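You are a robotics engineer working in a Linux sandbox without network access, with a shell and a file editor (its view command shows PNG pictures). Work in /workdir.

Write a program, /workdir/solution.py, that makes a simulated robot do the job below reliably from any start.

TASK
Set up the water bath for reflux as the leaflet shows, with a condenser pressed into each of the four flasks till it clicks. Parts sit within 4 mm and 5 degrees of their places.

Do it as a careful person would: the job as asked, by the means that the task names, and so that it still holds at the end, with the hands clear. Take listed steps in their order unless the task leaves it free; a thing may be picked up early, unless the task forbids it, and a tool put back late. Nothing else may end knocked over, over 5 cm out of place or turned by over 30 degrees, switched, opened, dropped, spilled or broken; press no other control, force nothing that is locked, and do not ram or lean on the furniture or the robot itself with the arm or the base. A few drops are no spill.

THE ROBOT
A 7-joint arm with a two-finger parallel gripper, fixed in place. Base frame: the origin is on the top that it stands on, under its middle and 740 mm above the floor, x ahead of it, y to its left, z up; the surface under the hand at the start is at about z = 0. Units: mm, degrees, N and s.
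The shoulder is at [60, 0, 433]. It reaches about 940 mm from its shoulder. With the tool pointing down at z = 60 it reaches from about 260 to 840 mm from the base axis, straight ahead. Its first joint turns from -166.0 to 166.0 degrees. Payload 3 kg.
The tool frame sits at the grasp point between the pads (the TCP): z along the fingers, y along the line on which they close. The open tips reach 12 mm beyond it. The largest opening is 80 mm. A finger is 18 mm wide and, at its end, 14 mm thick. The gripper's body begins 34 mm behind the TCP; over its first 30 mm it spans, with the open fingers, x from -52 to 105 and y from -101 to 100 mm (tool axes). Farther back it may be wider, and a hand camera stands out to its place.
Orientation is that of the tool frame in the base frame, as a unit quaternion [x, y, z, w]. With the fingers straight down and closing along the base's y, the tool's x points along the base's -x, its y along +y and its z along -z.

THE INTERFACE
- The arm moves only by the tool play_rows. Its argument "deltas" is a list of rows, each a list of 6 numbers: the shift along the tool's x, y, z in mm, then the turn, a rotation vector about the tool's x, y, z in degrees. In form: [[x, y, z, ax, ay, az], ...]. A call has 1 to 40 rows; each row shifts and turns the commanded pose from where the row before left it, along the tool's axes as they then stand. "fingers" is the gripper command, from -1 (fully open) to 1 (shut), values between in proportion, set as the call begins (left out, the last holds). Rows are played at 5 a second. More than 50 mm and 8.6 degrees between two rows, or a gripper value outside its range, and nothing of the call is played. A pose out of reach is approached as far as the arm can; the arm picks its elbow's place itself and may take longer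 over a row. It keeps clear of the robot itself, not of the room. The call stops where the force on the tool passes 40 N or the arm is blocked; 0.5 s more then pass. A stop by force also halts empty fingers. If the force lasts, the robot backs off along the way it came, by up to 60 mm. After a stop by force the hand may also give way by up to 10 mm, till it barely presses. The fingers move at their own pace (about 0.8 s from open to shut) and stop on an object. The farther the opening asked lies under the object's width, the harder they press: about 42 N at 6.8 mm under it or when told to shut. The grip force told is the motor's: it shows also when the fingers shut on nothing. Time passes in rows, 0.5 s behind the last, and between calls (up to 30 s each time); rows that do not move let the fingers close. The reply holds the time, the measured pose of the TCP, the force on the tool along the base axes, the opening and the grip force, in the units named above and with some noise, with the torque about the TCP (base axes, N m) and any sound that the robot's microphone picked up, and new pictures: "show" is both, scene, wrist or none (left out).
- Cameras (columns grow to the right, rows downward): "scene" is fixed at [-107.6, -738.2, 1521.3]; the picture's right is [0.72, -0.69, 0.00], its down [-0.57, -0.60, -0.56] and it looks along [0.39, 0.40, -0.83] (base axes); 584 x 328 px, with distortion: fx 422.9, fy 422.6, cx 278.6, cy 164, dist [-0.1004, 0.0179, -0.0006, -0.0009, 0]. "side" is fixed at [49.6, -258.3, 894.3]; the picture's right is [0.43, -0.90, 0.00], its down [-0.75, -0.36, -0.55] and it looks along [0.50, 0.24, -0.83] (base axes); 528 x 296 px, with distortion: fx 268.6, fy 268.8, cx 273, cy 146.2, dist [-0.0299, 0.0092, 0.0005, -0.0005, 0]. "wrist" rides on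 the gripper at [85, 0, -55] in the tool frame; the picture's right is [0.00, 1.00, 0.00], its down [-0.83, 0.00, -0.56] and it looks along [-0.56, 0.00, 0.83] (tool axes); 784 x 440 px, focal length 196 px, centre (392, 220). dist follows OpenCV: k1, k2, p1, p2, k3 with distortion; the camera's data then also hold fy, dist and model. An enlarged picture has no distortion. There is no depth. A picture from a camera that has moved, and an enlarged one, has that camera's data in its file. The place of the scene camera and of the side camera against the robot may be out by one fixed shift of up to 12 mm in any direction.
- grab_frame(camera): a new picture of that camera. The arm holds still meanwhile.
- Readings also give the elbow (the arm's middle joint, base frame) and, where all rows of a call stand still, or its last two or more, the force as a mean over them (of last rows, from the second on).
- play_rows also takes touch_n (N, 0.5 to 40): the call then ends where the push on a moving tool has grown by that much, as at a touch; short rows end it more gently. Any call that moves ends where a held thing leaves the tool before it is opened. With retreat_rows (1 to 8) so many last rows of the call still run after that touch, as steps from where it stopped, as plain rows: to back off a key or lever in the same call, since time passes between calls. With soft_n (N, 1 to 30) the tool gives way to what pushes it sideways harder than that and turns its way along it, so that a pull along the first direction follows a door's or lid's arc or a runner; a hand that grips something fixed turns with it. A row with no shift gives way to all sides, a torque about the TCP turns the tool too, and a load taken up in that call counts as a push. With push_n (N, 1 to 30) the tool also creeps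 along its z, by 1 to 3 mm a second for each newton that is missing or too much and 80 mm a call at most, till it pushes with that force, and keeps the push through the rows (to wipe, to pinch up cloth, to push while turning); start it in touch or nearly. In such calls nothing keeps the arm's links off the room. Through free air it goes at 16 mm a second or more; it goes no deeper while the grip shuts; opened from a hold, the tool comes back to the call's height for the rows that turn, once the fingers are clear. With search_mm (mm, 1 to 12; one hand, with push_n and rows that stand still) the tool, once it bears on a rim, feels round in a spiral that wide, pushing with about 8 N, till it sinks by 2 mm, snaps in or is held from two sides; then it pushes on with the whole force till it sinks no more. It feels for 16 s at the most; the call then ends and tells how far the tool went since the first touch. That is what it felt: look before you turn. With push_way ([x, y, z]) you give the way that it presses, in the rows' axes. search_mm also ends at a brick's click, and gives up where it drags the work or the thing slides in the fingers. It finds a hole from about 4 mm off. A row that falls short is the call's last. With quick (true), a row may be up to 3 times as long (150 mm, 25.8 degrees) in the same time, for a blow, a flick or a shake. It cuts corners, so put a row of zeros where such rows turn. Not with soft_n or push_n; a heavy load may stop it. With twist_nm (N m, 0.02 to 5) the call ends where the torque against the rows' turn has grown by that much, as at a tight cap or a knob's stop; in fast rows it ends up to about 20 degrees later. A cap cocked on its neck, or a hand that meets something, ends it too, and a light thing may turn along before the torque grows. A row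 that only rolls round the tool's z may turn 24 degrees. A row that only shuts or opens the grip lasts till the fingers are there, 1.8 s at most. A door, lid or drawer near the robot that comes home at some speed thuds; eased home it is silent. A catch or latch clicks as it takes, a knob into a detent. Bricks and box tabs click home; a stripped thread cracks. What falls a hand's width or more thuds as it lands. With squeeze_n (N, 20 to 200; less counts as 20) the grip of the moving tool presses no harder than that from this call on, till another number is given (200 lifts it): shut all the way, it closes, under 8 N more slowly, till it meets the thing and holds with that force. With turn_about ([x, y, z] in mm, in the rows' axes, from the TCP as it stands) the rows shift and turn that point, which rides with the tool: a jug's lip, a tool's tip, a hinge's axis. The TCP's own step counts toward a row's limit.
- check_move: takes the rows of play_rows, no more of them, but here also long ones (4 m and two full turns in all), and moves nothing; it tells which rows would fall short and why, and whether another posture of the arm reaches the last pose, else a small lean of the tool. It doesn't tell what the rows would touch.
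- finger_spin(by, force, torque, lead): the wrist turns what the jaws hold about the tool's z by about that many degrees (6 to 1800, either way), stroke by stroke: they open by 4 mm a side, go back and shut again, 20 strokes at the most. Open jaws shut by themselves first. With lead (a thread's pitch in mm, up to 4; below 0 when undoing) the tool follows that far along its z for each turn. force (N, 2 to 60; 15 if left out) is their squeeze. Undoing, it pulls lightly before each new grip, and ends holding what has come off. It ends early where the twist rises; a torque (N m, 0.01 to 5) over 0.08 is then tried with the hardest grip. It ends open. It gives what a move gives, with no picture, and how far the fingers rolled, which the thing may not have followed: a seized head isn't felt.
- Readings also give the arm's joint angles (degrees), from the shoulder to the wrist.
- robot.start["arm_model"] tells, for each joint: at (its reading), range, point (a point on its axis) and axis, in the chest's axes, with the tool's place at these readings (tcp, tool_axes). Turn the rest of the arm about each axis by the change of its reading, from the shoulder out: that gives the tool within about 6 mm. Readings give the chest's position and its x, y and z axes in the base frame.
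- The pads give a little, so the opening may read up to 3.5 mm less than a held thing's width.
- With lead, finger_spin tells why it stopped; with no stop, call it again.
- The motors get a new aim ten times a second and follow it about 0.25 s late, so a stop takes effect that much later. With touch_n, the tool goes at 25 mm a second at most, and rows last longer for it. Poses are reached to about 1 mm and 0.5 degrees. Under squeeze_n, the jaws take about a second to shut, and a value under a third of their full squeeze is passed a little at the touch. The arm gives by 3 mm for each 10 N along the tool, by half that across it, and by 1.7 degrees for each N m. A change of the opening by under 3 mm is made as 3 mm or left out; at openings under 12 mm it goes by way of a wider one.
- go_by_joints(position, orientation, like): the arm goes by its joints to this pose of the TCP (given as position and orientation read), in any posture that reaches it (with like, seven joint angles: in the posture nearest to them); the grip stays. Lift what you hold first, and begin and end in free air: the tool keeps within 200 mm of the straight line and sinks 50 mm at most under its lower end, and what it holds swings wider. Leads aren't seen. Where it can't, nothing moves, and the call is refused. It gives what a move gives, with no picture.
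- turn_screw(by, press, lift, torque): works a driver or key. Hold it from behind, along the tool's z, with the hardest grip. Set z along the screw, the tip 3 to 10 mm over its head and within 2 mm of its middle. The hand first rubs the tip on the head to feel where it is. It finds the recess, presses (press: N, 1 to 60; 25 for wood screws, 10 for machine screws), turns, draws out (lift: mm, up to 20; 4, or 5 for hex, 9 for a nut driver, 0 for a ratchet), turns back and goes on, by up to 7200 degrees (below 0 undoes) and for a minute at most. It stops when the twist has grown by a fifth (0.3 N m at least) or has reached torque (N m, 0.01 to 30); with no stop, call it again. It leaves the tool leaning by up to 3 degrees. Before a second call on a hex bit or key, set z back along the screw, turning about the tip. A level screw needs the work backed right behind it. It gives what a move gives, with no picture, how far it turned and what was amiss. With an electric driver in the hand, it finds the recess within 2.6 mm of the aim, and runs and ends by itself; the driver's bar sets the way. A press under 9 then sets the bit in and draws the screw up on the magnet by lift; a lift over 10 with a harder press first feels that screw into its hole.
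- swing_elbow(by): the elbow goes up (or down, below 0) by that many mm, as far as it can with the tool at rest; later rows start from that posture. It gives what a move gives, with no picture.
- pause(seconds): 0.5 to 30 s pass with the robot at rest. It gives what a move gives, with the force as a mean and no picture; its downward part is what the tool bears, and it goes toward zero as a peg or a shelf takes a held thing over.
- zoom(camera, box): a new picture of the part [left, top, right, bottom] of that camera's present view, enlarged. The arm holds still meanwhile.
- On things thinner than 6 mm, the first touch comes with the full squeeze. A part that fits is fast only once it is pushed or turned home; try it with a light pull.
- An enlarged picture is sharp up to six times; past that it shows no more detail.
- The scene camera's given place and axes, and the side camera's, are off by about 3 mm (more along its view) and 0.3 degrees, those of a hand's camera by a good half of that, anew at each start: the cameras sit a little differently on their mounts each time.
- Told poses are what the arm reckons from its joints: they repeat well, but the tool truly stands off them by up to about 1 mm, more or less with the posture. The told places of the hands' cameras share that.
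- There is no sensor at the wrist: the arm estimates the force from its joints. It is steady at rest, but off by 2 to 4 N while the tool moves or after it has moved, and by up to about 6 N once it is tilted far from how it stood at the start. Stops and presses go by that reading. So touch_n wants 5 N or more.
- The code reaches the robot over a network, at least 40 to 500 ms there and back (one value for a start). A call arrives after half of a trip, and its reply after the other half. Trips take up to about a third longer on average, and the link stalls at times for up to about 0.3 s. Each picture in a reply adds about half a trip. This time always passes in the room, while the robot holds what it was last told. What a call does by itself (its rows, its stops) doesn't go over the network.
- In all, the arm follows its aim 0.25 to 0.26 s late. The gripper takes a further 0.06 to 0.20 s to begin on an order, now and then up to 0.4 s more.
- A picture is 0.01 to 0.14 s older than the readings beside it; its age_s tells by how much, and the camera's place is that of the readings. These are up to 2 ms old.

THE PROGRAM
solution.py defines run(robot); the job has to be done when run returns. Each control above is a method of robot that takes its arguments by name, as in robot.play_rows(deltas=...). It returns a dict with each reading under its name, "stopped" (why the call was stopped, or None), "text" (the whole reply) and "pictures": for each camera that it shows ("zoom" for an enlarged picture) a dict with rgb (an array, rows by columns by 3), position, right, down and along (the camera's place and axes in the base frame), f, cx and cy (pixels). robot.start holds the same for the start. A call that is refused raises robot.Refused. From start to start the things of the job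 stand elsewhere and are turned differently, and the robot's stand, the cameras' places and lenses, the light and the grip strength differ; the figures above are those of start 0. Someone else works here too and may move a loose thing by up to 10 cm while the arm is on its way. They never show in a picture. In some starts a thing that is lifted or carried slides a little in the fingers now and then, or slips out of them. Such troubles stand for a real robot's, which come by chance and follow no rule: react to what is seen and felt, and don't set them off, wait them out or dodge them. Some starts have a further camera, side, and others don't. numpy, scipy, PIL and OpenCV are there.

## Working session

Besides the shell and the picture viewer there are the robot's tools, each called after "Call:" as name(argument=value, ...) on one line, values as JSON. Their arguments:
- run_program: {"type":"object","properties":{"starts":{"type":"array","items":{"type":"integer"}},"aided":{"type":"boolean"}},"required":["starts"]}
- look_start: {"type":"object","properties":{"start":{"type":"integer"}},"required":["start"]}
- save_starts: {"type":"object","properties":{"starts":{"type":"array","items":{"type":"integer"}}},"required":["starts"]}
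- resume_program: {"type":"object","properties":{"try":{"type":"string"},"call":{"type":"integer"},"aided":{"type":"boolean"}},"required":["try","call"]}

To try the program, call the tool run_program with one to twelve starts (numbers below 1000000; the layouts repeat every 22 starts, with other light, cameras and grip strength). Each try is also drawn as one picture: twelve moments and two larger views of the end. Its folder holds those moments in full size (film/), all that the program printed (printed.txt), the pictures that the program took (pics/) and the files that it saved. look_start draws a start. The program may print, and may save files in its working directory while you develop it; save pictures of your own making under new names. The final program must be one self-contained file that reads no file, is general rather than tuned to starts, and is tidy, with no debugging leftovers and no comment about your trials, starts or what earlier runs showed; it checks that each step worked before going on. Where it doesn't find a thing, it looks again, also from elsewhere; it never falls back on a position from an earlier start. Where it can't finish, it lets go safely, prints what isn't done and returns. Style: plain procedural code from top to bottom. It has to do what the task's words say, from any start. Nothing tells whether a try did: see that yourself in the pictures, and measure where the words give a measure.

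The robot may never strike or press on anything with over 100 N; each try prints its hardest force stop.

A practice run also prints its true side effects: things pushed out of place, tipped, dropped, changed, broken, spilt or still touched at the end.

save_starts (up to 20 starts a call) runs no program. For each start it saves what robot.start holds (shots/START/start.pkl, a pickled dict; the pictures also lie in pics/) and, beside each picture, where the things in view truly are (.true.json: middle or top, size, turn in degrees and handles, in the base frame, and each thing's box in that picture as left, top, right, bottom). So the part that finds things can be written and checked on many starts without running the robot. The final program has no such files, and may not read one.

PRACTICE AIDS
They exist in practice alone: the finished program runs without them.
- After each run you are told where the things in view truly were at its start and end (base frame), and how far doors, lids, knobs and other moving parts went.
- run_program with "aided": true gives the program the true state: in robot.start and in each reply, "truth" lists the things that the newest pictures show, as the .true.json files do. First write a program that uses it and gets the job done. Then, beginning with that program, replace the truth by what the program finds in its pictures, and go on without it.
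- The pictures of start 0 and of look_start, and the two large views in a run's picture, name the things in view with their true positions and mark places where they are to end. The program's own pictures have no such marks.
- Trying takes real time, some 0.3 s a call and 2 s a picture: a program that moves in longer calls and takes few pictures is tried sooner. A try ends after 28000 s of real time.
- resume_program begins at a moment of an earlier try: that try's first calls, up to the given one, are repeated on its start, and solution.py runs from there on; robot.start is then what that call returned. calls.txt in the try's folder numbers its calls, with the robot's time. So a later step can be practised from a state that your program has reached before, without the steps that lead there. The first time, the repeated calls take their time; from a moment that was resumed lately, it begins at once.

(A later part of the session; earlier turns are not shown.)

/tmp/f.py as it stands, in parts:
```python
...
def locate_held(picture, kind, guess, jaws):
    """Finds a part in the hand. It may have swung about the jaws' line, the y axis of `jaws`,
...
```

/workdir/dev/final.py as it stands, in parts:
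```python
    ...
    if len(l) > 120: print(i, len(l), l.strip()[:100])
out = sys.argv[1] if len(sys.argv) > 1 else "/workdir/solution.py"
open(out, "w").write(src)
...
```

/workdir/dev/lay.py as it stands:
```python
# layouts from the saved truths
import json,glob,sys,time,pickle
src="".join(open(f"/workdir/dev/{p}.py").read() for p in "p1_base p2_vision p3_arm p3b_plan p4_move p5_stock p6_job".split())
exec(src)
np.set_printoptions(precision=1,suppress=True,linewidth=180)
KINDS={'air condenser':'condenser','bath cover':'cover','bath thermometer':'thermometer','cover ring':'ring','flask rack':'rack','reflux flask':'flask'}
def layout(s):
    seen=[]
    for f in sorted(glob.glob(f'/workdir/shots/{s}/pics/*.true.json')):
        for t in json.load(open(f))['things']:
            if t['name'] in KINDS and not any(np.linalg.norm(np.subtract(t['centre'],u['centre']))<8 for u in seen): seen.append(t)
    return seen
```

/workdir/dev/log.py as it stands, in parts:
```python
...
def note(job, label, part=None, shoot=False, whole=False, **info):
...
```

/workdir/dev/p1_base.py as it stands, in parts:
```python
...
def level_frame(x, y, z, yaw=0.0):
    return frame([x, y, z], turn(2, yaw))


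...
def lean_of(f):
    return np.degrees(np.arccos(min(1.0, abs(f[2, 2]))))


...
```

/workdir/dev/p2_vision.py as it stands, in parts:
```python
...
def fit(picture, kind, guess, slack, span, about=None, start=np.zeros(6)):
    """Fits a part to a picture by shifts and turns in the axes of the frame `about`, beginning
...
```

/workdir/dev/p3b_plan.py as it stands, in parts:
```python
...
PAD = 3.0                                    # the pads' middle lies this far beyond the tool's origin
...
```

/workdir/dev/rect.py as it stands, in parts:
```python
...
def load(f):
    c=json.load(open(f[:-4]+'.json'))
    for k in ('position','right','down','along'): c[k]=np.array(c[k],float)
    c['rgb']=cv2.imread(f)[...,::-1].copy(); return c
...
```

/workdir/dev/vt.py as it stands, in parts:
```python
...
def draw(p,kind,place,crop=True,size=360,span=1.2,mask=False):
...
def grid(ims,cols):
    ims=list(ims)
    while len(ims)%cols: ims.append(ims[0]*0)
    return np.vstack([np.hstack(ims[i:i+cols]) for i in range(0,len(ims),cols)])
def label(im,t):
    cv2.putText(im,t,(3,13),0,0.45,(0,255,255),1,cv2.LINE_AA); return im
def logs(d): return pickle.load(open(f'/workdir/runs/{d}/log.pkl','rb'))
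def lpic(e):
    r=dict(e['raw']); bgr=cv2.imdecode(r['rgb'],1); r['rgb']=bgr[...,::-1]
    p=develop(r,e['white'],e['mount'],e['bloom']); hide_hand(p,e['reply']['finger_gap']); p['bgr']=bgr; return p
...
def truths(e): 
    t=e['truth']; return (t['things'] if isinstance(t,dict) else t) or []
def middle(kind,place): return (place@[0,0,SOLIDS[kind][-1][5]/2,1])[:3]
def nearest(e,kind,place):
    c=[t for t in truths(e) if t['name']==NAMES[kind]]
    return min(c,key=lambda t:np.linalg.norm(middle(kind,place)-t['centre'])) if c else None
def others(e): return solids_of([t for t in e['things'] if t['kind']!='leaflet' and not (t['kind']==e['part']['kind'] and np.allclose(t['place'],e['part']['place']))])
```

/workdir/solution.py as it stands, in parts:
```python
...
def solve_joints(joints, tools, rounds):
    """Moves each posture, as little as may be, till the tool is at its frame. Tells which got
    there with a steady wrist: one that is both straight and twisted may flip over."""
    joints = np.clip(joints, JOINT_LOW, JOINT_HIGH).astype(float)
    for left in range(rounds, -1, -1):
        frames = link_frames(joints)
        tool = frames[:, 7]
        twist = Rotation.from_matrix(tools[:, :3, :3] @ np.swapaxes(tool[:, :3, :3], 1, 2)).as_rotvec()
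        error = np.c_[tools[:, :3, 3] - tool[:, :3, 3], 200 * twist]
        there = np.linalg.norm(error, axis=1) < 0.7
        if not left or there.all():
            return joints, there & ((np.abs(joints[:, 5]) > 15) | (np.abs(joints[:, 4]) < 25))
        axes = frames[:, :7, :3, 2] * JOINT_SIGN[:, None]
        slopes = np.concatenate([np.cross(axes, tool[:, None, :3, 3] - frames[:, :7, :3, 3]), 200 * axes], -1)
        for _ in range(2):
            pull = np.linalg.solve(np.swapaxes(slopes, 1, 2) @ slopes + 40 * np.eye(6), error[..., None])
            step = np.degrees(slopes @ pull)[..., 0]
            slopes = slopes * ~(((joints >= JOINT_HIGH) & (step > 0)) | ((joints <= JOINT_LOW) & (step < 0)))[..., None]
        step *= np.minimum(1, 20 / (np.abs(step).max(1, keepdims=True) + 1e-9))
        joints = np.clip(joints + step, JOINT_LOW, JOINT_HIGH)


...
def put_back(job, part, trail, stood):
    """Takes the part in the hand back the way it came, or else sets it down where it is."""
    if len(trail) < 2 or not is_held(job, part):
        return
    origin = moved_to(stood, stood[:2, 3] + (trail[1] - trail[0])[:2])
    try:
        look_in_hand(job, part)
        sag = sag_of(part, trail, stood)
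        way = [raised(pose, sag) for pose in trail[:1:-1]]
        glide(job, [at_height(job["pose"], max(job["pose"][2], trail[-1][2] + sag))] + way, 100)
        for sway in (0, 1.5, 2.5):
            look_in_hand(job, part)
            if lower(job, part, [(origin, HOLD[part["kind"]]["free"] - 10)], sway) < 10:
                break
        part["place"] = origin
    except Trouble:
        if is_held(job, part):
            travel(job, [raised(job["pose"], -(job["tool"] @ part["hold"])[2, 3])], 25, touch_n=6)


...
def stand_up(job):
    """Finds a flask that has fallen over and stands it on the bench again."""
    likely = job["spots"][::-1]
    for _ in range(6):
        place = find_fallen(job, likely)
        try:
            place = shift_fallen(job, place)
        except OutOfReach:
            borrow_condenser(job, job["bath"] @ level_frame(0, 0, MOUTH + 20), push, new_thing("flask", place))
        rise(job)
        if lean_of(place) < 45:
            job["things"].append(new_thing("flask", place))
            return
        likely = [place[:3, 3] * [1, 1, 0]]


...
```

```bash
cd /workdir && cat dev/build.sh && sh dev/build.sh && echo 'MODE = lambda robot: (lambda job: (look_round(job), stand_up(job)))(three_in(robot, [(456,472),(515,586),(724,564),(615,661)]))' >> solution.py && sed -i 's/^    for _ in range(6):\n        place = find_fallen/X/' solution.py && python3 - <<'E'
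s=open('/workdir/solution.py').read()
s=s.replace("    for _ in range(6):\n        place = find_fallen","    for _ in range(2):\n        place = find_fallen")
s=s.replace("        part[\"place\"] = origin\n","        note(job, 'back', part, place=job['tool'] @ part['hold'], goal=origin, shoot=True)\n        part[\"place\"] = origin\n")
open('/workdir/solution.py','w').write(s)
E
```

```text
cd /workdir/dev; cat p1_base.py p2_vision.py p3_arm.py p3b_plan.py p4_move.py p5_stock.py p6_job.py log.py > ../solution.py; python3 -m pyflakes ../solution.py 2>/dev/null || python3 -m py_compile ../solution.py
```

Call:
resume_program(try="039_start133", call=154, aided=true)

```text
start 133: the program ran to its end; ended at 578 s after 132 calls; force stops 0; side effects: none; picture: runs/040_start133/film.png
truly, at the start (base frame, mm): flask rack middle [56.0, 318.0, 36.0], turned 51.0 degrees; bath cover middle [239.0, 156.0, 18.0], turned 47.0 degrees; reflux flask middle [456.0, 472.0, 55.0], turned -108.0 degrees; cover ring middle [404.0, 248.0, 12.0], turned -141.0 degrees; reflux flask middle [515.0, 586.0, 55.0], turned -99.0 degrees; cover ring middle [464.0, 327.0, 12.0], turned -135.0 degrees; reflux flask middle [615.0, 661.0, 55.0], turned -140.0 degrees; cover ring middle [570.0, 401.0, 12.0], turned -134.0 degrees; reflux flask middle [724.0, 564.0, 55.0], turned -145.0 degrees; cover ring middle [638.0, 483.0, 12.0], turned -144.0 degrees; bath thermometer middle [466.0, 710.0, 101.0], turned -155.0 degrees; air condenser middle [280.0, 625.0, 124.0], turned -155.0 degrees; air condenser middle [325.0, 645.0, 124.0], turned -155.0 degrees; air condenser middle [371.0, 666.0, 124.0], turned -155.0 degrees; air condenser middle [416.0, 687.0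, 124.0], turned -155.0 degrees
truly, at the end (base frame, mm): flask rack middle [305.0, 418.0, 62.0], turned 45.0 degrees; bath cover middle [239.0, 156.0, 18.0], turned 47.0 degrees; reflux flask middle [304.0, 480.0, 85.0], turned -50.0 degrees; cover ring middle [404.0, 248.0, 12.0], turned -141.0 degrees; reflux flask middle [367.0, 419.0, 85.0], turned -82.0 degrees; cover ring middle [464.0, 327.0, 12.0], turned -135.0 degrees; reflux flask middle [806.0, 702.0, 24.0], turned -178.0 degrees; cover ring middle [570.0, 401.0, 12.0], turned -134.0 degrees; reflux flask middle [242.0, 417.0, 85.0], turned -54.0 degrees; cover ring middle [638.0, 483.0, 12.0], turned -144.0 degrees; bath thermometer middle [466.0, 710.0, 101.0], turned -156.0 degrees; air condenser middle [301.0, 636.0, 144.0], turned -171.0 degrees; air condenser middle [335.0, 651.0, 126.0], turned -156.0 degrees; air condenser middle [371.0, 666.0, 124.0], turned -156.0 degrees; air condenser middle [416.0, 687.0, 124.0], turned -156.0 degrees; condenser holder middle [375.0, 668.0, 31.0], turned 24.0 degrees
Traceback (most recent call last):
  File "solution.py", line 1778, in stand_up
    place = shift_fallen(job, place)
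  File "solution.py", line 1740, in shift_fallen
    raise OutOfReach("it has fallen over where the hand cannot take it")
<run_path>.OutOfReach: it has fallen over where the hand cannot take it

During handling of the above exception, another exception occurred:

Traceback (most recent call last):
  File "solution.py", line 1982, in run
    MODE(robot)
    ~~~~^^^^^^^
  File "solution.py", line 1988, in <lambda>
    MODE = lambda robot: (lambda job: (look_round(job), stand_up(job)))(three_in(robot, [(456,472),(515,586),(724,564),(615,661)]))
                         ~~~~~~~~~~~~~~~~~~~~~~~~~~~~~~~~~~~~~~~~~~~~~~^^^^^^^^^^^^^^^^^^^^^^^^^^^^^^^^^^^^^^^^^^^^^^^^^^^^^^^^^^^^
  File "solution.py", line 1988, in <lambda>
    MODE = lambda robot: (lambda job: (look_round(job), stand_up(job)))(three_in(robot, [(456,472),(515,586),(724,564),(615,661)]))
                                                        ~~~~~~~~^^^^^
  File "solution.py", line 1780, in stand_up
    borrow_condenser(job, job["bath"] @ level_frame(0, 0, MOUTH + 20), push, new_thing("flask", place))
    ~~~~~~~~~~~~~~~~^^^^^^^^^^^^^^^^^^^^^^^^^^^^^^^^^^^^^^^^^^^^^^^^^^^^^^^^^^^^^^^^^^^^^^^^^^^^^^^^^^^
  File "solution.py", line 1687, in borrow_condenser
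    use(job, condenser, flask)
    ~~~^^^^^^^^^^^^^^^^^^^^^^^
  File "solution.py", line 1760, in push
    raise Trouble("it has fallen over where it can be neither taken nor pushed")
<run_path>.Trouble: it has fallen over where it can be neither taken nor pushed
```

```bash
cd /workdir && grep -v stock runs/040_start133/log.txt | cut -c1-260; python3 - <<'E'
import pickle,numpy as np
L=pickle.load(open('/workdir/runs/040_start133/log.pkl','rb'))
last=None
for e in L:
    t=e['truth']; t=(t['things'] if isinstance(t,dict) else t) or []
    f=[(x['centre'],x['yaw'],x['tilt']) for x in t if x['name']=='reflux flask' and x['centre'][2]<50]
    if f and f!=last: print(e['n'],e['label'],f); last=f
E
```

```text
 24  299s bath [304.5, 416.8, 0.0] 44.95 agree=0.96 blue=0.1 mount=[0.77, 1.39, -1.35] bloom=0.31
 54  360s fallen [655.1, 698.6, 32.0] -44.27 score=0.76 shown=1.0
 57  380s fallen [656.1, 698.6, 32.0] -43.53 score=0.76 shown=1.0
 57  380s plan grip=[206.0, 0.0, 153.0, 0.0] want=[71.0, 22.0, -0.0, 95.0, 0.0, 64.0, -135.0]
 61  399s hover condenser true[280, 625, 124] tilt0 err[1.2, -0.2, -0.0] lean 0.0 moved[0.2, 0.6, 0.0] score=0.76
 64  404s grip condenser true[280, 625, 124] tilt0 err[1.2, -0.5, -0.1] lean 0.0 gap 20.5 F[-1.0, -2.0, 2.0] lag[-0.3, -0.2, -0.4]
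 68  408s hand condenser true[280, 625, 181] tilt0 err[1.5, -0.3, -0.4] lean 0.2 moved[0.1, -0.1, -0.3] score=0.87
 70  411s hand condenser true[302, 417, 323] tilt0 err[2.1, 0.3, -0.2] lean 0.2 moved[0.4, 0.1, -0.1] score=0.78
 71  411s push start=[602.0, 696.0, 128.0, 232.0, -45.0] end=[700.0, 527.0, 128.0, 232.0, -45.0]
 74  427s rod condenser true[631, 734, 78] tilt45 err[0.5, 1.3, 1.7] lean 44.9
 76  436s rod condenser true[728, 564, 77] tilt44 err[0.4, 2.0, 1.4] lean 44.7
 79  445s hand condenser true[301, 418, 323] tilt1 err[1.5, -0.4, -0.7] lean 0.3 moved[-1.1, -0.4, -0.2] score=0.79
 81  451s hand condenser true[278, 626, 162] tilt1 err[1.7, 0.2, -1.0] lean 0.4 moved[0.2, 0.2, -0.3] score=0.74
 82  453s entry condenser lean 0.4 togoal[-0.4, -1.2, 36.4] gap 20.2 F[-0.0, 1.0, -1.0] lag[-1.4, 0.6, 0.2]
 87  459s down condenser true[280, 625, 124] tilt1 err[1.5, 0.9, -0.9] lean 0.4 togoal[-0.2, 1.3, -0.9] gap 20.2 F[1.0, -1.0, -0.0] lag[0.0, 0.0, 0.0] text=TOUCH sway=0.0
 88  459s back condenser true[280, 625, 124] tilt1 err[1.5, 0.9, -0.9] lean 0.4 togoal[-0.2, 1.3, -0.9]
 94  468s fallen [815.9, 648.0, 32.0] 9.66 score=0.83 shown=1.0
 97  485s fallen [815.4, 648.1, 32.0] 9.19 score=0.77 shown=1.0
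 97  485s plan grip=[206.0, 0.0, 153.0, 0.0] want=[71.0, 22.0, -0.0, 95.0, 0.0, 64.0, -135.0]
101  505s hover condenser true[279, 625, 124] tilt0 err[1.7, 0.2, -0.0] lean 0.0 moved[-0.5, 0.3, 0.0] score=0.79
104  510s grip condenser true[279, 625, 124] tilt0 err[1.8, -0.1, -0.1] lean 0.0 gap 20.2 F[2.0, 1.0, -0.0] lag[0.5, -0.2, -0.3]
108  514s hand condenser true[280, 625, 181] tilt0 err[1.1, -0.1, -0.2] lean 0.1 moved[0.3, -0.1, -0.3] score=0.84
110  518s hand condenser true[304, 417, 322] tilt1 err[1.3, -0.4, -0.4] lean 0.4 moved[-0.3, 0.2, -0.0] score=0.81
111  518s hand condenser true[304, 417, 322] tilt1 err[1.4, -0.3, -0.5] lean 0.5 moved[0.0, 0.1, -0.1] score=0.8
113  544s hand condenser true[279, 624, 162] tilt0 err[6.2, 2.9, -0.7] lean 3.6 moved[4.8, 2.1, 0.1] score=0.84
114  547s entry condenser lean 0.1 togoal[-0.4, 0.7, 36.0] gap 20.2 F[-1.0, 0.0, -1.0] lag[0.2, 0.3, -0.3]
117  549s down condenser true[275, 623, 150] tilt4 err[6.4, 2.1, -1.3] lean 0.1 togoal[0.8, 0.0, 24.7] gap 20.2 F[-1.0, -0.0, -2.0] lag[0.0, 0.0, 0.0] text=TOUCH sway=0.0
118  549s hand condenser true[275, 623, 150] tilt4 err[6.4, 1.9, -1.3] lean 0.1 moved[0.0, -0.2, 0.0] score=0.83
119  552s entry condenser lean 0.1 togoal[-0.1, -0.3, 36.1] gap 20.2 F[-0.0, -0.0, -2.0] lag[-0.1, 0.0, 0.1]
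123  562s down condenser true[275, 623, 150] tilt5 err[6.8, 2.9, -1.5] lean 0.3 togoal[1.0, 1.1, 24.5] gap 20.2 F[-2.0, 0.0, 0.0] lag[0.0, 0.0, 0.0] text=TOUCH sway=1.5
124  562s hand condenser true[275, 623, 150] tilt5 err[6.6, 3.0, -1.5] lean 0.3 moved[-0.2, 0.1, 0.0] score=0.78
125  565s entry condenser lean 0.3 togoal[-0.6, -0.2, 35.4] gap 20.2 F[-0.0, -0.0, -3.0] lag[-0.8, -0.6, -0.7]
129  575s down condenser true[274, 622, 150] tilt6 err[7.4, 3.1, -1.7] lean 0.3 togoal[0.6, 0.3, 24.4] gap 20.2 F[-0.0, -2.0, 1.0] lag[0.0, 0.0, 0.0] text=TOUCH sway=2.5
130  575s back condenser true[274, 622, 150] tilt5 err[7.4, 3.1, -1.7] lean 0.3 togoal[0.6, 0.3, 24.4]
24 bath [([692.0, 738.0, 24.0], 50.0, 100)]
76 rod [([806.0, 702.0, 24.0], -178.0, 100)]
```

```bash
cd /workdir && ls runs | tail -14 | tr '\n' ' '; cat > dev/n3.py <<'E'
exec(open('/workdir/dev/lay.py').read())
cases=[]
for d in sys.argv[1:]:
    L=pickle.load(open(f'/workdir/runs/{d}/log.pkl','rb'))
    for i,e in enumerate(L):
        if e['label']=='push':
            before=[x for x in L[:i] if x['label']=='fallen' and x['score']>0.58][-1]['place']
            after=[x for x in L[i:] if x['label']=='fallen' and x['score']>0.58][:2][-1]['place']
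            rods=[x for x in L[i:i+3] if x['label']=='rod']
            feet=[x['place'][:3,3] for x in rods]
            ax=lambda p:round(np.degrees(np.arctan2(p[1,2],p[0,2])))
            print(d,'before',before[:2,3],ax(before),'rod',feet,'lean',round(lean_of(rods[0]['place'])),'after',after[:2,3],ax(after))
            cases.append(dict(before=before,after=after,feet=feet,things=e['things'],rod=rods[0]['place']))
pickle.dump(cases,open('/workdir/dev/pushes.pkl','wb'))
E
python3 dev/n3.py 037_start117 038_start105 040_start133; grep -n "def locate_held" -A32 dev/p2_vision.py; cat dev/k8.py
```

```text
038_start105 039_start124 039_start125 039_start126 039_start127 039_start128 039_start129 039_start130 039_start131 039_start132 039_start133 039_start134 039_start135 040_start133 037_start117 before [951.7 -49.5] -82 rod [array([ 986.3, -184. ,   15.1]), array([889. , -13.5,  12.6])] lean 30 after [939.9  19.5] -80
037_start117 before [939.9  19.5] -80 rod [array([1006.6,  -74.9,   15.8]), array([838.6,  23.2,  15.9])] lean 29 after [826.9 -41.3] -41
037_start117 before [826.9 -41.3] -41 rod [array([ 912.6, -133.9,   14.1]), array([881.5, -17.6,  14.6])] lean 30 after [762.    4.1] -2
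037_start117 before [762.    4.1] -2 rod [array([825.9,  53.2,   8.1]), array([722.1,  -7.4,   8.3])] lean 0 after [760.6 -42.6] 23
038_start105 before [ 101.2 -400.2] 22 rod [array([ 123.3, -457.8,    9.4]), array([ 148.4, -369.5,    9. ])] lean 0 after [  88.4 -335.3] 1
040_start133 before [656.1 698.6] 46 rod [array([669.4, 784.4,  17.3]), array([766.1, 615.1,  15.8])] lean 45 after [815.4 648.1] 99
314:def locate_held(picture, kind, guess, jaws):
315-    """Finds a part in the hand. It may have swung about the jaws' line, the y axis of `jaws`,
316-    or slid down, or both."""
317-    spin = 0 if kind in ROUND else 4
318-    yaws = sorted({0, spin, -spin}, key=abs)
319-    swings = (0, 5, -5, 11, -11, 18, -18) + ((25, -25, 32, -32) if kind == "condenser" else ())
320-    fits = [fit(picture, kind, guess, [1, 0.5, 0.3, 0.1, 0.2, spin], 3, jaws)]
321-    for slack, slides, turns in (([1, 0.5, 0.3, 0.1, 3, spin], [0], swings),
322-                                 ([3, 1, 3, 0, 0, spin], [0, -5, -10, -15, -20, -25, -30, 5], [0]),
323-                                 ([3, 1, 3, 1, 3, spin], [-6, -13], swings)):
324-        starts = [(0, 0, slide, 0, swing, yaw) for swing in turns for slide in slides for yaw in yaws]
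325-        fits.append(best_fit(picture, kind, guess, slack, starts, jaws))
326-    return plainest(*fits)
327-
328-
329-# ---------------------------------------------------------------- searching a picture
330-
331-ROUND = ("flask", "ring", "condenser", "thermometer")
332-# For each kind: the height of its foot where it waits, the height at which it is searched for,
333-# the channel, the grid's pitch, and the share of its outline that has to agree.
334-SEARCH = {"bath": (0, RIM, GREY, 4, 0.55), "rack": (0, 6, GREY, 4, 0.5), "cover": (0, 9, GREY, 4, 0.55),
335-          "holder": (0, 62, GREY, 4, 0.7), "ring": (0, 8, GREY, 3, 0.55), "flask": (0, 18, WARM, 3, 0.58),
336-          "condenser": (36, 68, WARM, 2, 0.4), "thermometer": (10, 72, RED, 2, 0.4)}
337-
338-
339-def pattern(kind):
340-    """The points of a part's pattern from above, and the ways in which its channel falls there."""
341-    radii = {"flask": 29, "condenser": 15, "thermometer": 9, "ring": 39}
342-    if kind in radii:
343-        out = heading(np.arange(0, 360, 7.5))[:, :2]
344-        return radii[kind] * out, -out if kind == "condenser" else out
345-    rows = outline(kind, np.array([0, 0, 1e5]))
346-    rows = rows[(rows[:, 9] == GREY) & ((rows[:, 2] < 10) | (kind != "rack"))]
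src=open('/workdir/dev/k7.py').read()
exec(src[:src.index("if sys.argv[1]=='real'")])
def can(rest,place,spots):
    for kind in FALLEN:
        if next(righting_plans(rest,dict(kind=kind,place=place),[(place@[0,0,55,1])[:3]*[1,1,0]]+spots),None): return kind
def rake(rest,place,spots,rng):
    bath=rest[0]['place']; out=''
    pose=np.r_[bath[:2,3],390,bearing(bath[:3,3]),7.]
    hold=np.linalg.inv(tool_frame(pose))@frame(pose[:3]-[0,0,156]); joints=postures(pose[None])[0][0]
    for k in range(4):
        c=can(rest,place,spots)
        if c: return out+' OK '+c
        if k==3: return out+' FAIL'
        t=time.time(); way=push_way(rest,place,bath,hold,pose,joints); t=time.time()-t
        if way is None: return out+' NOPUSH(%.0fs)'%t
        a,b=[complex(*(tool_frame(p)@hold)[:2,3]) for p in way[1:3]]
        centre,axis=np.array(complex(*(place@[0,0,BALANCE,1])[:2])),np.array(np.exp(1j*np.angle(complex(*place[:2,2]))))
        low=distance_map(solids_of(rest)[1:],complex(centre),5.0); e=rng.normal()*2+2j*rng.normal(); c0,a0=centre,axis
        for f in np.linspace(a,b,50): centre,axis,_=give_way(centre,axis,np.array(f+e),low)
        place=lying(level_frame(centre.real,centre.imag,0,np.angle(axis,deg=True)-90)@level_frame(0,-BALANCE*0.988+10,0))
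        out+=' [(%.0f,%.0f)a%.0f push(%.0f,%.0f)->(%.0f,%.0f) t%.0f => (%.0f,%.0f)a%.0f %.0fs]'%(c0.real,c0.imag,np.angle(a0,deg=True),a.real,a.imag,b.real,b.imag,way[1][4],centre.real,centre.imag,np.angle(axis,deg=True),t)
if sys.argv[1]=='real':
    for n,c,y in ((117%22,(956,-103),-162),(105%22,(152,-381),-69)):
        th,rest,spots=scene(n)
        print(n,rake(rest,lying(level_frame(*c,0,y)@level_frame(0,-44,0)),spots,np.random.default_rng(0)),flush=True)
else:
  rng=np.random.default_rng(int(sys.argv[1])); pts=part_points('flask')
  for trial in range(int(sys.argv[2])):
    n=rng.integers(22); th,rest,spots=scene(n)
    fl=[t for t in th if t['kind']=='flask']; f=fl[rng.integers(4)]; S=solids_of(rest)[1:]
    while 1:
        p=f['place']@level_frame(0,0,0,rng.uniform(0,360))@level_frame(rng.normal()*20,rng.uniform(-20,50),0)
        if clearance(carry_points(lying(p),pts)[None],S)[0]>0: break
    roll=rng.normal()*30
    for a in range(int(abs(roll))):
        q=p@level_frame(0,195,0,np.sign(roll))@level_frame(0,-195,0)
        if clearance(carry_points(lying(q),pts)[None],S)[0]<-2: break
        p=q
    if (np.linalg.inv(rest[0]['place'])@p)[1,3]<-250: continue
    print(n,'r%.0f'%radius_of((lying(p)@[0,0,35,1])[:3]),rake(rest,lying(p),spots,np.random.default_rng(trial)),flush=True)
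```

```bash
cd /workdir && export OMP_NUM_THREADS=1 && grep -n "def plainest" -A12 dev/p2_vision.py; grep -n "^def fit" -A48 dev/p2_vision.py; grep -n "^def best_fit" -A16 dev/p2_vision.py; cat > dev/n4.py <<'E'
exec(open('/workdir/dev/vt.py').read())
L=logs('040_start133'); ims=[]
for n in (81,113):
    e=[x for x in L if x['n']==n and x['label']=='hand'][0]
    p=dict(lpic(e),solids=others(e))
    jaws=level_frame(*(e['tool']@[0,0,PAD,1])[:3],e['pose'][3])
    g=e['part']['place']
    f0=fit(p,'condenser',g,[1,.5,.3,.1,.2,0],3,jaws)
    print(n,f0[1:],e['score'])
    ims+=[label(draw(p,'condenser',f0[0],size=500),'plain %.2f'%f0[1]),label(draw(p,'condenser',e['place'],size=500),'chosen %.2f'%e['score'])]
cv2.imwrite('v/a.png',grid(ims[1:],3))
E
python3 dev/n4.py
```

```text
302:def plainest(*fits):
303-    """The first of some fits that agrees about as well as the best of them."""
304-    return next(found for found in fits if found[1] > max(score for _, score, _ in fits) - 0.1)
305-
306-
307-def locate_leaning(picture, kind, guess):
308-    """Finds a part near a guess that may also lean, or stand higher."""
309-    starts = [(0, 0, z, x, y, 0) for z in (0, 4) for x, y in ((0, 0), (4, 0), (-4, 0), (0, 4), (0, -4))]
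310-    return plainest(locate(picture, kind, guess),
311-                    best_fit(picture, kind, guess, [5, 5, 5, 4, 4, 0 if kind in ROUND else 4], starts))
312-
313-
314-def locate_held(picture, kind, guess, jaws):
259:def fit(picture, kind, guess, slack, span, about=None, start=np.zeros(6)):
260-    """Fits a part to a picture by shifts and turns in the axes of the frame `about`, beginning
261-    with `start`. Returns its frame, the share of the edges in view that agree, and the share in view."""
262-    about = guess if about is None else about
263-    begun = nudge(start) @ np.linalg.inv(about) @ guess
264-
265-    def placed(x):
266-        return about @ nudge(x) @ begun
267-
268-    x = np.zeros(6)
269-    for width in np.geomspace(span, 1.2, 5):
270-        edges = find_edges(picture, kind, placed(x), width)
271-        if edges is None:
272-            return guess, 0.0, 0.0
273-        x = robust_fit(lambda v: misses(picture, placed(v), edges), x, slack, edges["weight"],
274-                       np.maximum(1.2 * width, 2.5 * edges["size"]))
275-    return placed(x), agreement(picture, placed(x), edges).mean(), edges["shown"]
276-
277-
278-def best_fit(picture, kind, guess, slack, starts, about=None):
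279-    """The best of the fits from several starts. Of two that are about as good, the one nearer the guess wins."""
280-    best, merit = None, -np.inf
281-    for start in starts:
282-        found = fit(picture, kind, guess, slack, 4.5, about, np.array(start, float))
283-        worth = found[1] - min(0.004 * np.abs(start).sum(), 0.06)
284-        if worth > merit:
285-            best, merit = found, worth
286-        if merit > 0.9:
287-            break
288-    return best
289-
290-
291-def refine(picture, kind, guess, span=8.0):
292-    """Fits a part that rests at a known height."""
293-    return fit(picture, kind, guess, [15, 15, 0, 0, 0, 0 if kind in ROUND else 6], span, frame(guess[:3, 3]))
294-
295-
296-def locate(picture, kind, guess):
297-    """Finds a part that rests within about a centimetre of a guess."""
298-    starts = [(x, y, 0, 0, 0, 0) for x, y in ((0, 0), (6, 0), (-6, 0), (0, 6), (0, -6))]
299-    return best_fit(picture, kind, guess, [10, 10, 0, 0, 0, 0 if kind in ROUND else 4], starts, frame(guess[:3, 3]))
300-
301-
302-def plainest(*fits):
303-    """The first of some fits that agrees about as well as the best of them."""
304-    return next(found for found in fits if found[1] > max(score for _, score, _ in fits) - 0.1)
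305-
306-
307-def locate_leaning(picture, kind, guess):
278:def best_fit(picture, kind, guess, slack, starts, about=None):
279-    """The best of the fits from several starts. Of two that are about as good, the one nearer the guess wins."""
280-    best, merit = None, -np.inf
281-    for start in starts:
282-        found = fit(picture, kind, guess, slack, 4.5, about, np.array(start, float))
283-        worth = found[1] - min(0.004 * np.abs(start).sum(), 0.06)
284-        if worth > merit:
285-            best, merit = found, worth
286-        if merit > 0.9:
287-            break
288-    return best
289-
290-
291-def refine(picture, kind, guess, span=8.0):
292-    """Fits a part that rests at a known height."""
293-    return fit(picture, kind, guess, [15, 15, 0, 0, 0, 0 if kind in ROUND else 6], span, frame(guess[:3, 3]))
294-
81 (np.float64(0.7367990668863058), np.float64(0.6363636363636364)) 0.7367990668863058
113 (np.float64(0.6493557808876392), np.float64(0.6363636363636364)) 0.8359660519302912
```

View /workdir/v/a.png

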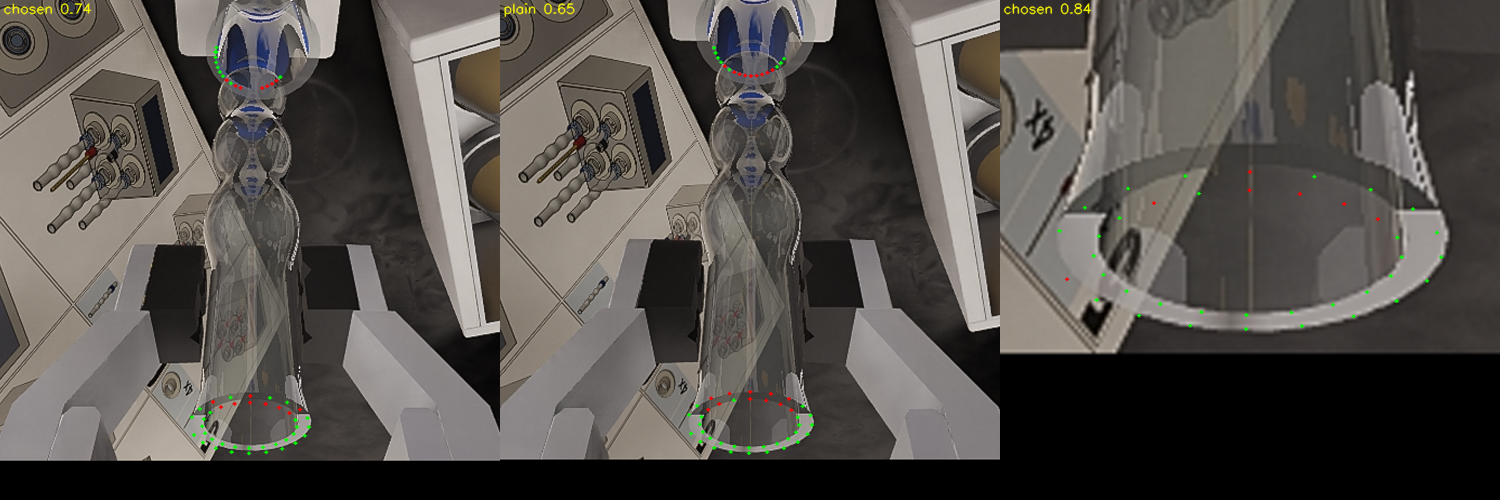

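```bash
cd /workdir && export OMP_NUM_THREADS=1 && cat > dev/n5.py <<'E'
exec(open('/workdir/dev/vt.py').read())
import os
keep=[]
def plainest(*fits):
    keep[:]=fits; return fits[0]
part=int(sys.argv[1]); out=[]
ds=[d.split('/')[-2] for d in sorted(glob.glob('/workdir/runs/*/log.pkl')) if int(d.split('/')[-2][:3])>=21]
for d in ds[part::2]:
    try: L=logs(d)
    except Exception as x: continue
    for i,e in enumerate(L):
        if e['label']!='hand' or not truths(e) or e['raw'] is None: continue
        k=e['part']['kind']
        if k in('neck','belly'): continue
        moved=np.linalg.norm(e['place'][:3,3]-e['part']['place'][:3,3])
        if k!='condenser' and moved<2: continue
        p=dict(lpic(e),solids=others(e))
        jaws=level_frame(*(e['tool']@[0,0,PAD,1])[:3],e['pose'][3])
        locate_held(p,k,e['part']['place'],jaws)
        t=nearest(e,k,e['place'])
        out.append((d,e['n'],k,[(f[1],f[2],np.linalg.norm(middle(k,f[0])-t['centre']),lean_of(f[0])) for f in keep],t['tilt']))
pickle.dump(out,open(f'/workdir/dev/n5_{part}.pkl','wb'))
E
(timeout 560 python3 dev/n5.py 0 & timeout 560 python3 dev/n5.py 1; wait); ls dev/n5*
```

```text
dev/n5.py
dev/n5_0.pkl
dev/n5_1.pkl
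```

```bash
cd /workdir && cat > dev/n6.py <<'E'
import pickle,numpy as np
R=sum((pickle.load(open(f'/workdir/dev/n5_{i}.pkl','rb')) for i in (0,1)),[])
def old(F): return next(i for i,f in enumerate(F) if f[0]>max(g[0] for g in F)-0.1)
def new(F):
    m=[f[0]*min(1,f[1]/max(F[0][1],1e-6)) for f in F]
    return next(i for i,x in enumerate(m) if x>max(m)-0.1)
print(len(R),sum(r[2]=='condenser' for r in R))
for d,n,k,F,t in R:
    a,b=old(F),new(F)
    if a!=b or F[a][2]>3.5 or a>0: print(d,n,k,'tilt',t,a,b,' '.join('(%.2f %.2f e%.1f l%.0f)'%f for f in F))
S=np.array([r[3][0][1] for r in R if r[2]=='condenser']); print(np.percentile(S,[0,1,5,25,50,75,100]))
E
python3 dev/n6.py
```

```text
185 175
023_start69 214 ring tilt 0 2 2 (0.53 0.74 e3.8 l0) (0.68 0.74 e3.3 l4) (0.88 0.77 e0.4 l0) (0.89 0.78 e0.6 l0)
023_start69 441 condenser tilt 32 1 0 (0.19 0.97 e31.4 l0) (0.56 0.44 e5.2 l31) (0.23 0.97 e31.3 l0) (0.24 0.45 e6.6 l33)
023_start69 449 condenser tilt 33 1 0 (0.19 0.97 e31.8 l0) (0.46 0.48 e7.8 l22) (0.21 0.97 e32.4 l0) (0.29 0.45 e5.8 l33)
023_start69 457 condenser tilt 33 1 0 (0.17 0.97 e31.5 l0) (0.50 0.43 e6.9 l22) (0.22 0.97 e32.1 l0) (0.29 0.45 e6.9 l34)
023_start69 480 condenser tilt 15 1 1 (0.11 0.95 e12.6 l0) (0.68 0.60 e3.1 l13) (0.43 0.69 e34.6 l0) (0.57 0.43 e25.6 l33)
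023_start69 483 condenser tilt 50 1 1 (0.14 0.89 e13.8 l33) (0.61 0.69 e4.2 l46) (0.22 0.86 e14.4 l33) (0.49 0.81 e6.1 l49)
023_start69 507 condenser tilt 6 1 1 (0.21 0.97 e7.9 l0) (0.61 0.94 e2.0 l6) (0.25 0.97 e3.8 l0) (0.67 0.99 e4.4 l8)
023_start71 399 condenser tilt 0 2 2 (0.73 0.94 e5.1 l0) (0.76 0.91 e4.8 l1) (0.92 0.97 e2.3 l0) (0.93 0.98 e2.4 l0)
023_start71 469 condenser tilt 0 2 2 (0.70 0.93 e2.9 l0) (0.70 0.93 e2.8 l0) (0.93 1.00 e1.9 l0) (0.93 0.99 e2.0 l0)
023_start75 435 condenser tilt 0 1 1 (0.66 1.00 e0.6 l0) (0.79 1.00 e1.2 l1) (0.78 1.00 e1.7 l0) (0.72 0.99 e2.5 l0)
023_start75 474 condenser tilt 0 2 2 (0.71 0.97 e4.2 l0) (0.71 0.97 e3.8 l1) (0.97 0.99 e1.4 l0) (0.97 0.99 e1.4 l0)
024_start63 175 condenser tilt 7 1 1 (0.16 1.00 e7.4 l0) (0.70 1.00 e1.4 l6) (0.75 0.82 e3.3 l0) (0.75 1.00 e2.9 l8)
024_start63 182 condenser tilt 7 2 2 (0.54 1.00 e3.6 l0) (0.55 1.00 e3.7 l0) (0.66 1.00 e3.7 l0) (0.71 1.00 e1.7 l3)
024_start63 469 condenser tilt 0 1 0 (0.74 0.98 e1.9 l0) (0.82 0.97 e2.4 l1) (0.79 0.98 e1.7 l0) (0.86 0.94 e2.2 l1)
025_start63 349 condenser tilt 1 1 0 (0.63 0.93 e1.1 l0) (0.72 0.93 e1.3 l1) (0.82 0.64 e7.7 l0) (0.46 0.80 e4.7 l3)
025_start72 327 thermometer tilt 0 1 1 (0.82 0.77 e0.8 l0) (0.93 0.78 e0.6 l1) (0.91 0.76 e2.8 l0) (0.95 0.83 e2.4 l0)
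025_start72 386 condenser tilt 0 2 2 (0.71 0.97 e2.8 l0) (0.68 0.95 e2.7 l0) (0.83 0.99 e3.0 l0) (0.84 0.97 e2.6 l1)
027_start63 161 condenser tilt 0 2 0 (0.56 1.00 e2.9 l0) (0.58 1.00 e2.3 l1) (0.71 0.85 e4.1 l0) (0.66 1.00 e3.1 l1)
027_start63 164 condenser tilt 0 2 2 (0.60 1.00 e3.2 l0) (0.61 0.99 e3.2 l0) (0.71 1.00 e1.6 l0) (0.73 1.00 e2.0 l0)
027_start63 176 condenser tilt 6 1 1 (0.20 1.00 e7.5 l0) (0.72 1.00 e2.0 l5) (0.80 0.77 e2.8 l0) (0.74 1.00 e3.2 l7)
027_start63 507 condenser tilt 0 1 1 (0.71 1.00 e0.5 l0) (0.86 0.99 e1.0 l1) (0.82 1.00 e0.8 l0) (0.73 0.84 e4.3 l4)
037_start117 83 condenser tilt 8 1 1 (0.31 0.80 e7.3 l0) (0.87 0.81 e0.8 l7) (0.31 0.82 e6.5 l0) (0.78 0.86 e3.3 l10)
037_start117 85 condenser tilt 7 1 1 (0.62 0.59 e1.0 l7) (0.76 0.61 e0.9 l8) (0.83 0.72 e3.7 l7) (0.66 0.45 e27.0 l16)
037_start117 111 condenser tilt 0 1 1 (0.73 0.61 e0.7 l0) (0.85 0.66 e1.1 l1) (0.89 0.40 e7.0 l0) (0.73 0.73 e4.9 l3)
037_start117 122 condenser tilt 5 1 1 (0.28 0.89 e2.4 l0) (0.84 0.83 e2.0 l3) (0.75 0.84 e6.7 l0) (0.77 0.89 e4.5 l1)
037_start117 124 condenser tilt 4 1 1 (0.77 0.38 e3.8 l3) (0.86 0.38 e4.5 l4) (0.93 0.39 e1.2 l3) (0.90 0.44 e46.5 l40)
040_start133 113 condenser tilt 0 1 0 (0.65 0.64 e1.9 l1) (0.84 0.44 e6.9 l4) (0.74 0.58 e1.6 l1) (0.56 0.45 e30.1 l25)
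040_start133 118 condenser tilt 4 0 0 (0.83 0.44 e6.8 l0) (0.83 0.44 e7.2 l0) (0.86 0.11 e7.8 l0) (0.42 0.33 e11.1 l1)
040_start133 124 condenser tilt 5 0 0 (0.78 0.45 e7.4 l0) (0.81 0.43 e4.4 l10) (0.81 0.45 e7.3 l0) (0.45 0.39 e34.3 l24)
023_start68 186 cover tilt 0 2 2 (0.28 0.69 e4.9 l0) (0.41 0.70 e4.9 l3) (0.96 0.70 e0.6 l0) (0.96 0.71 e0.5 l0)
023_start72 396 thermometer tilt 0 2 2 (0.21 0.72 e27.3 l0) (0.44 0.74 e30.4 l10) (0.91 0.78 e6.1 l0) (0.79 0.75 e7.0 l1)
023_start72 404 thermometer tilt 2 2 0 (0.75 0.80 e8.9 l0) (0.75 0.78 e9.0 l2) (0.81 0.81 e3.4 l0) (0.86 0.78 e0.9 l0)
023_start72 412 thermometer tilt 3 2 2 (0.77 0.78 e9.1 l0) (0.76 0.79 e9.2 l1) (0.88 0.79 e6.0 l0) (0.89 0.78 e1.8 l0)
023_start74 325 thermometer tilt 0 1 1 (0.71 0.83 e1.9 l0) (0.94 0.84 e2.5 l2) (0.93 0.86 e3.2 l0) (0.92 0.90 e2.8 l0)
023_start74 350 condenser tilt 1 2 0 (0.74 0.95 e0.7 l0) (0.73 0.95 e0.7 l0) (0.85 0.73 e3.6 l0) (0.73 0.93 e4.1 l2)
023_start76 387 condenser tilt 0 1 0 (0.83 0.72 e0.6 l0) (0.86 0.73 e0.9 l0) (0.94 0.58 e3.7 l0) (0.75 0.94 e5.4 l2)
025_start69 375 condenser tilt 0 1 0 (0.67 0.78 e1.4 l0) (0.75 0.78 e1.7 l1) (0.83 0.48 e7.4 l0) (0.59 0.85 e3.8 l1)
025_start69 487 condenser tilt 0 2 2 (0.59 0.94 e1.4 l0) (0.77 0.94 e1.9 l1) (0.96 0.98 e2.0 l0) (0.96 0.98 e2.1 l0)
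025_start69 490 condenser tilt 0 2 2 (0.63 0.99 e1.7 l0) (0.76 0.98 e2.1 l1) (0.95 1.00 e2.0 l0) (0.95 1.00 e2.1 l0)
026_start23 239 condenser tilt 10 1 1 (0.14 1.00 e11.8 l0) (0.71 0.97 e1.5 l9) (0.18 0.98 e12.8 l0) (0.68 0.98 e1.9 l11)
026_start23 241 condenser tilt 10 2 0 (0.50 0.98 e1.3 l9) (0.54 0.98 e2.0 l9) (0.70 0.77 e1.8 l9) (0.60 0.97 e2.9 l11)
026_start23 264 flask tilt 1 1 0 (0.48 0.80 e1.6 l0) (0.59 0.78 e1.5 l3) (0.51 0.76 e2.3 l0) (0.44 0.80 e4.7 l3)
026_start23 502 condenser tilt 0 1 1 (0.75 0.56 e3.2 l0) (0.96 0.57 e3.6 l1) (0.91 0.61 e2.8 l0) (0.69 0.77 e6.4 l3)
036_start117 71 condenser tilt 0 1 1 (0.75 0.62 e1.3 l0) (0.89 0.62 e1.5 l1) (0.88 0.68 e1.9 l0) (0.69 0.77 e6.2 l3)
036_start117 138 condenser tilt 0 2 1 (0.62 0.49 e1.5 l0) (0.69 0.49 e1.4 l1) (0.87 0.43 e1.6 l0) (0.82 0.44 e24.8 l21)
036_start117 200 condenser tilt 0 2 0 (0.61 0.52 e1.4 l0) (0.67 0.53 e1.6 l1) (0.78 0.48 e1.9 l0) (0.65 0.45 e25.3 l21)
036_start117 325 condenser tilt 0 1 1 (0.60 0.48 e0.9 l0) (0.69 0.49 e1.0 l1) (0.73 0.49 e1.5 l0) (0.68 0.68 e6.5 l1)
036_start117 381 condenser tilt 0 2 0 (0.81 0.80 e1.0 l0) (0.80 0.81 e1.0 l0) (0.93 0.62 e5.7 l0) (0.74 0.98 e3.7 l2)
036_start117 384 condenser tilt 0 0 0 (0.81 0.64 e5.1 l0) (0.87 0.59 e5.1 l0) (0.86 0.84 e1.4 l0) (0.83 0.83 e2.3 l2)
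036_start117 385 condenser tilt 0 0 0 (0.82 0.65 e4.9 l0) (0.80 0.64 e5.0 l0) (0.85 0.83 e1.4 l0) (0.80 0.85 e2.3 l2)
036_start117 387 condenser tilt 0 3 3 (0.54 0.28 e4.7 l0) (0.70 0.25 e4.7 l1) (0.78 0.18 e8.4 l0) (0.90 0.44 e1.5 l0)
038_start105 79 condenser tilt 0 2 2 (0.71 0.93 e4.5 l0) (0.76 0.91 e4.2 l1) (0.83 0.97 e1.5 l0) (0.87 0.99 e1.7 l1)
[0.28409091 0.42545455 0.53863636 0.76136364 0.88636364 0.96590909
 1.        ]
```

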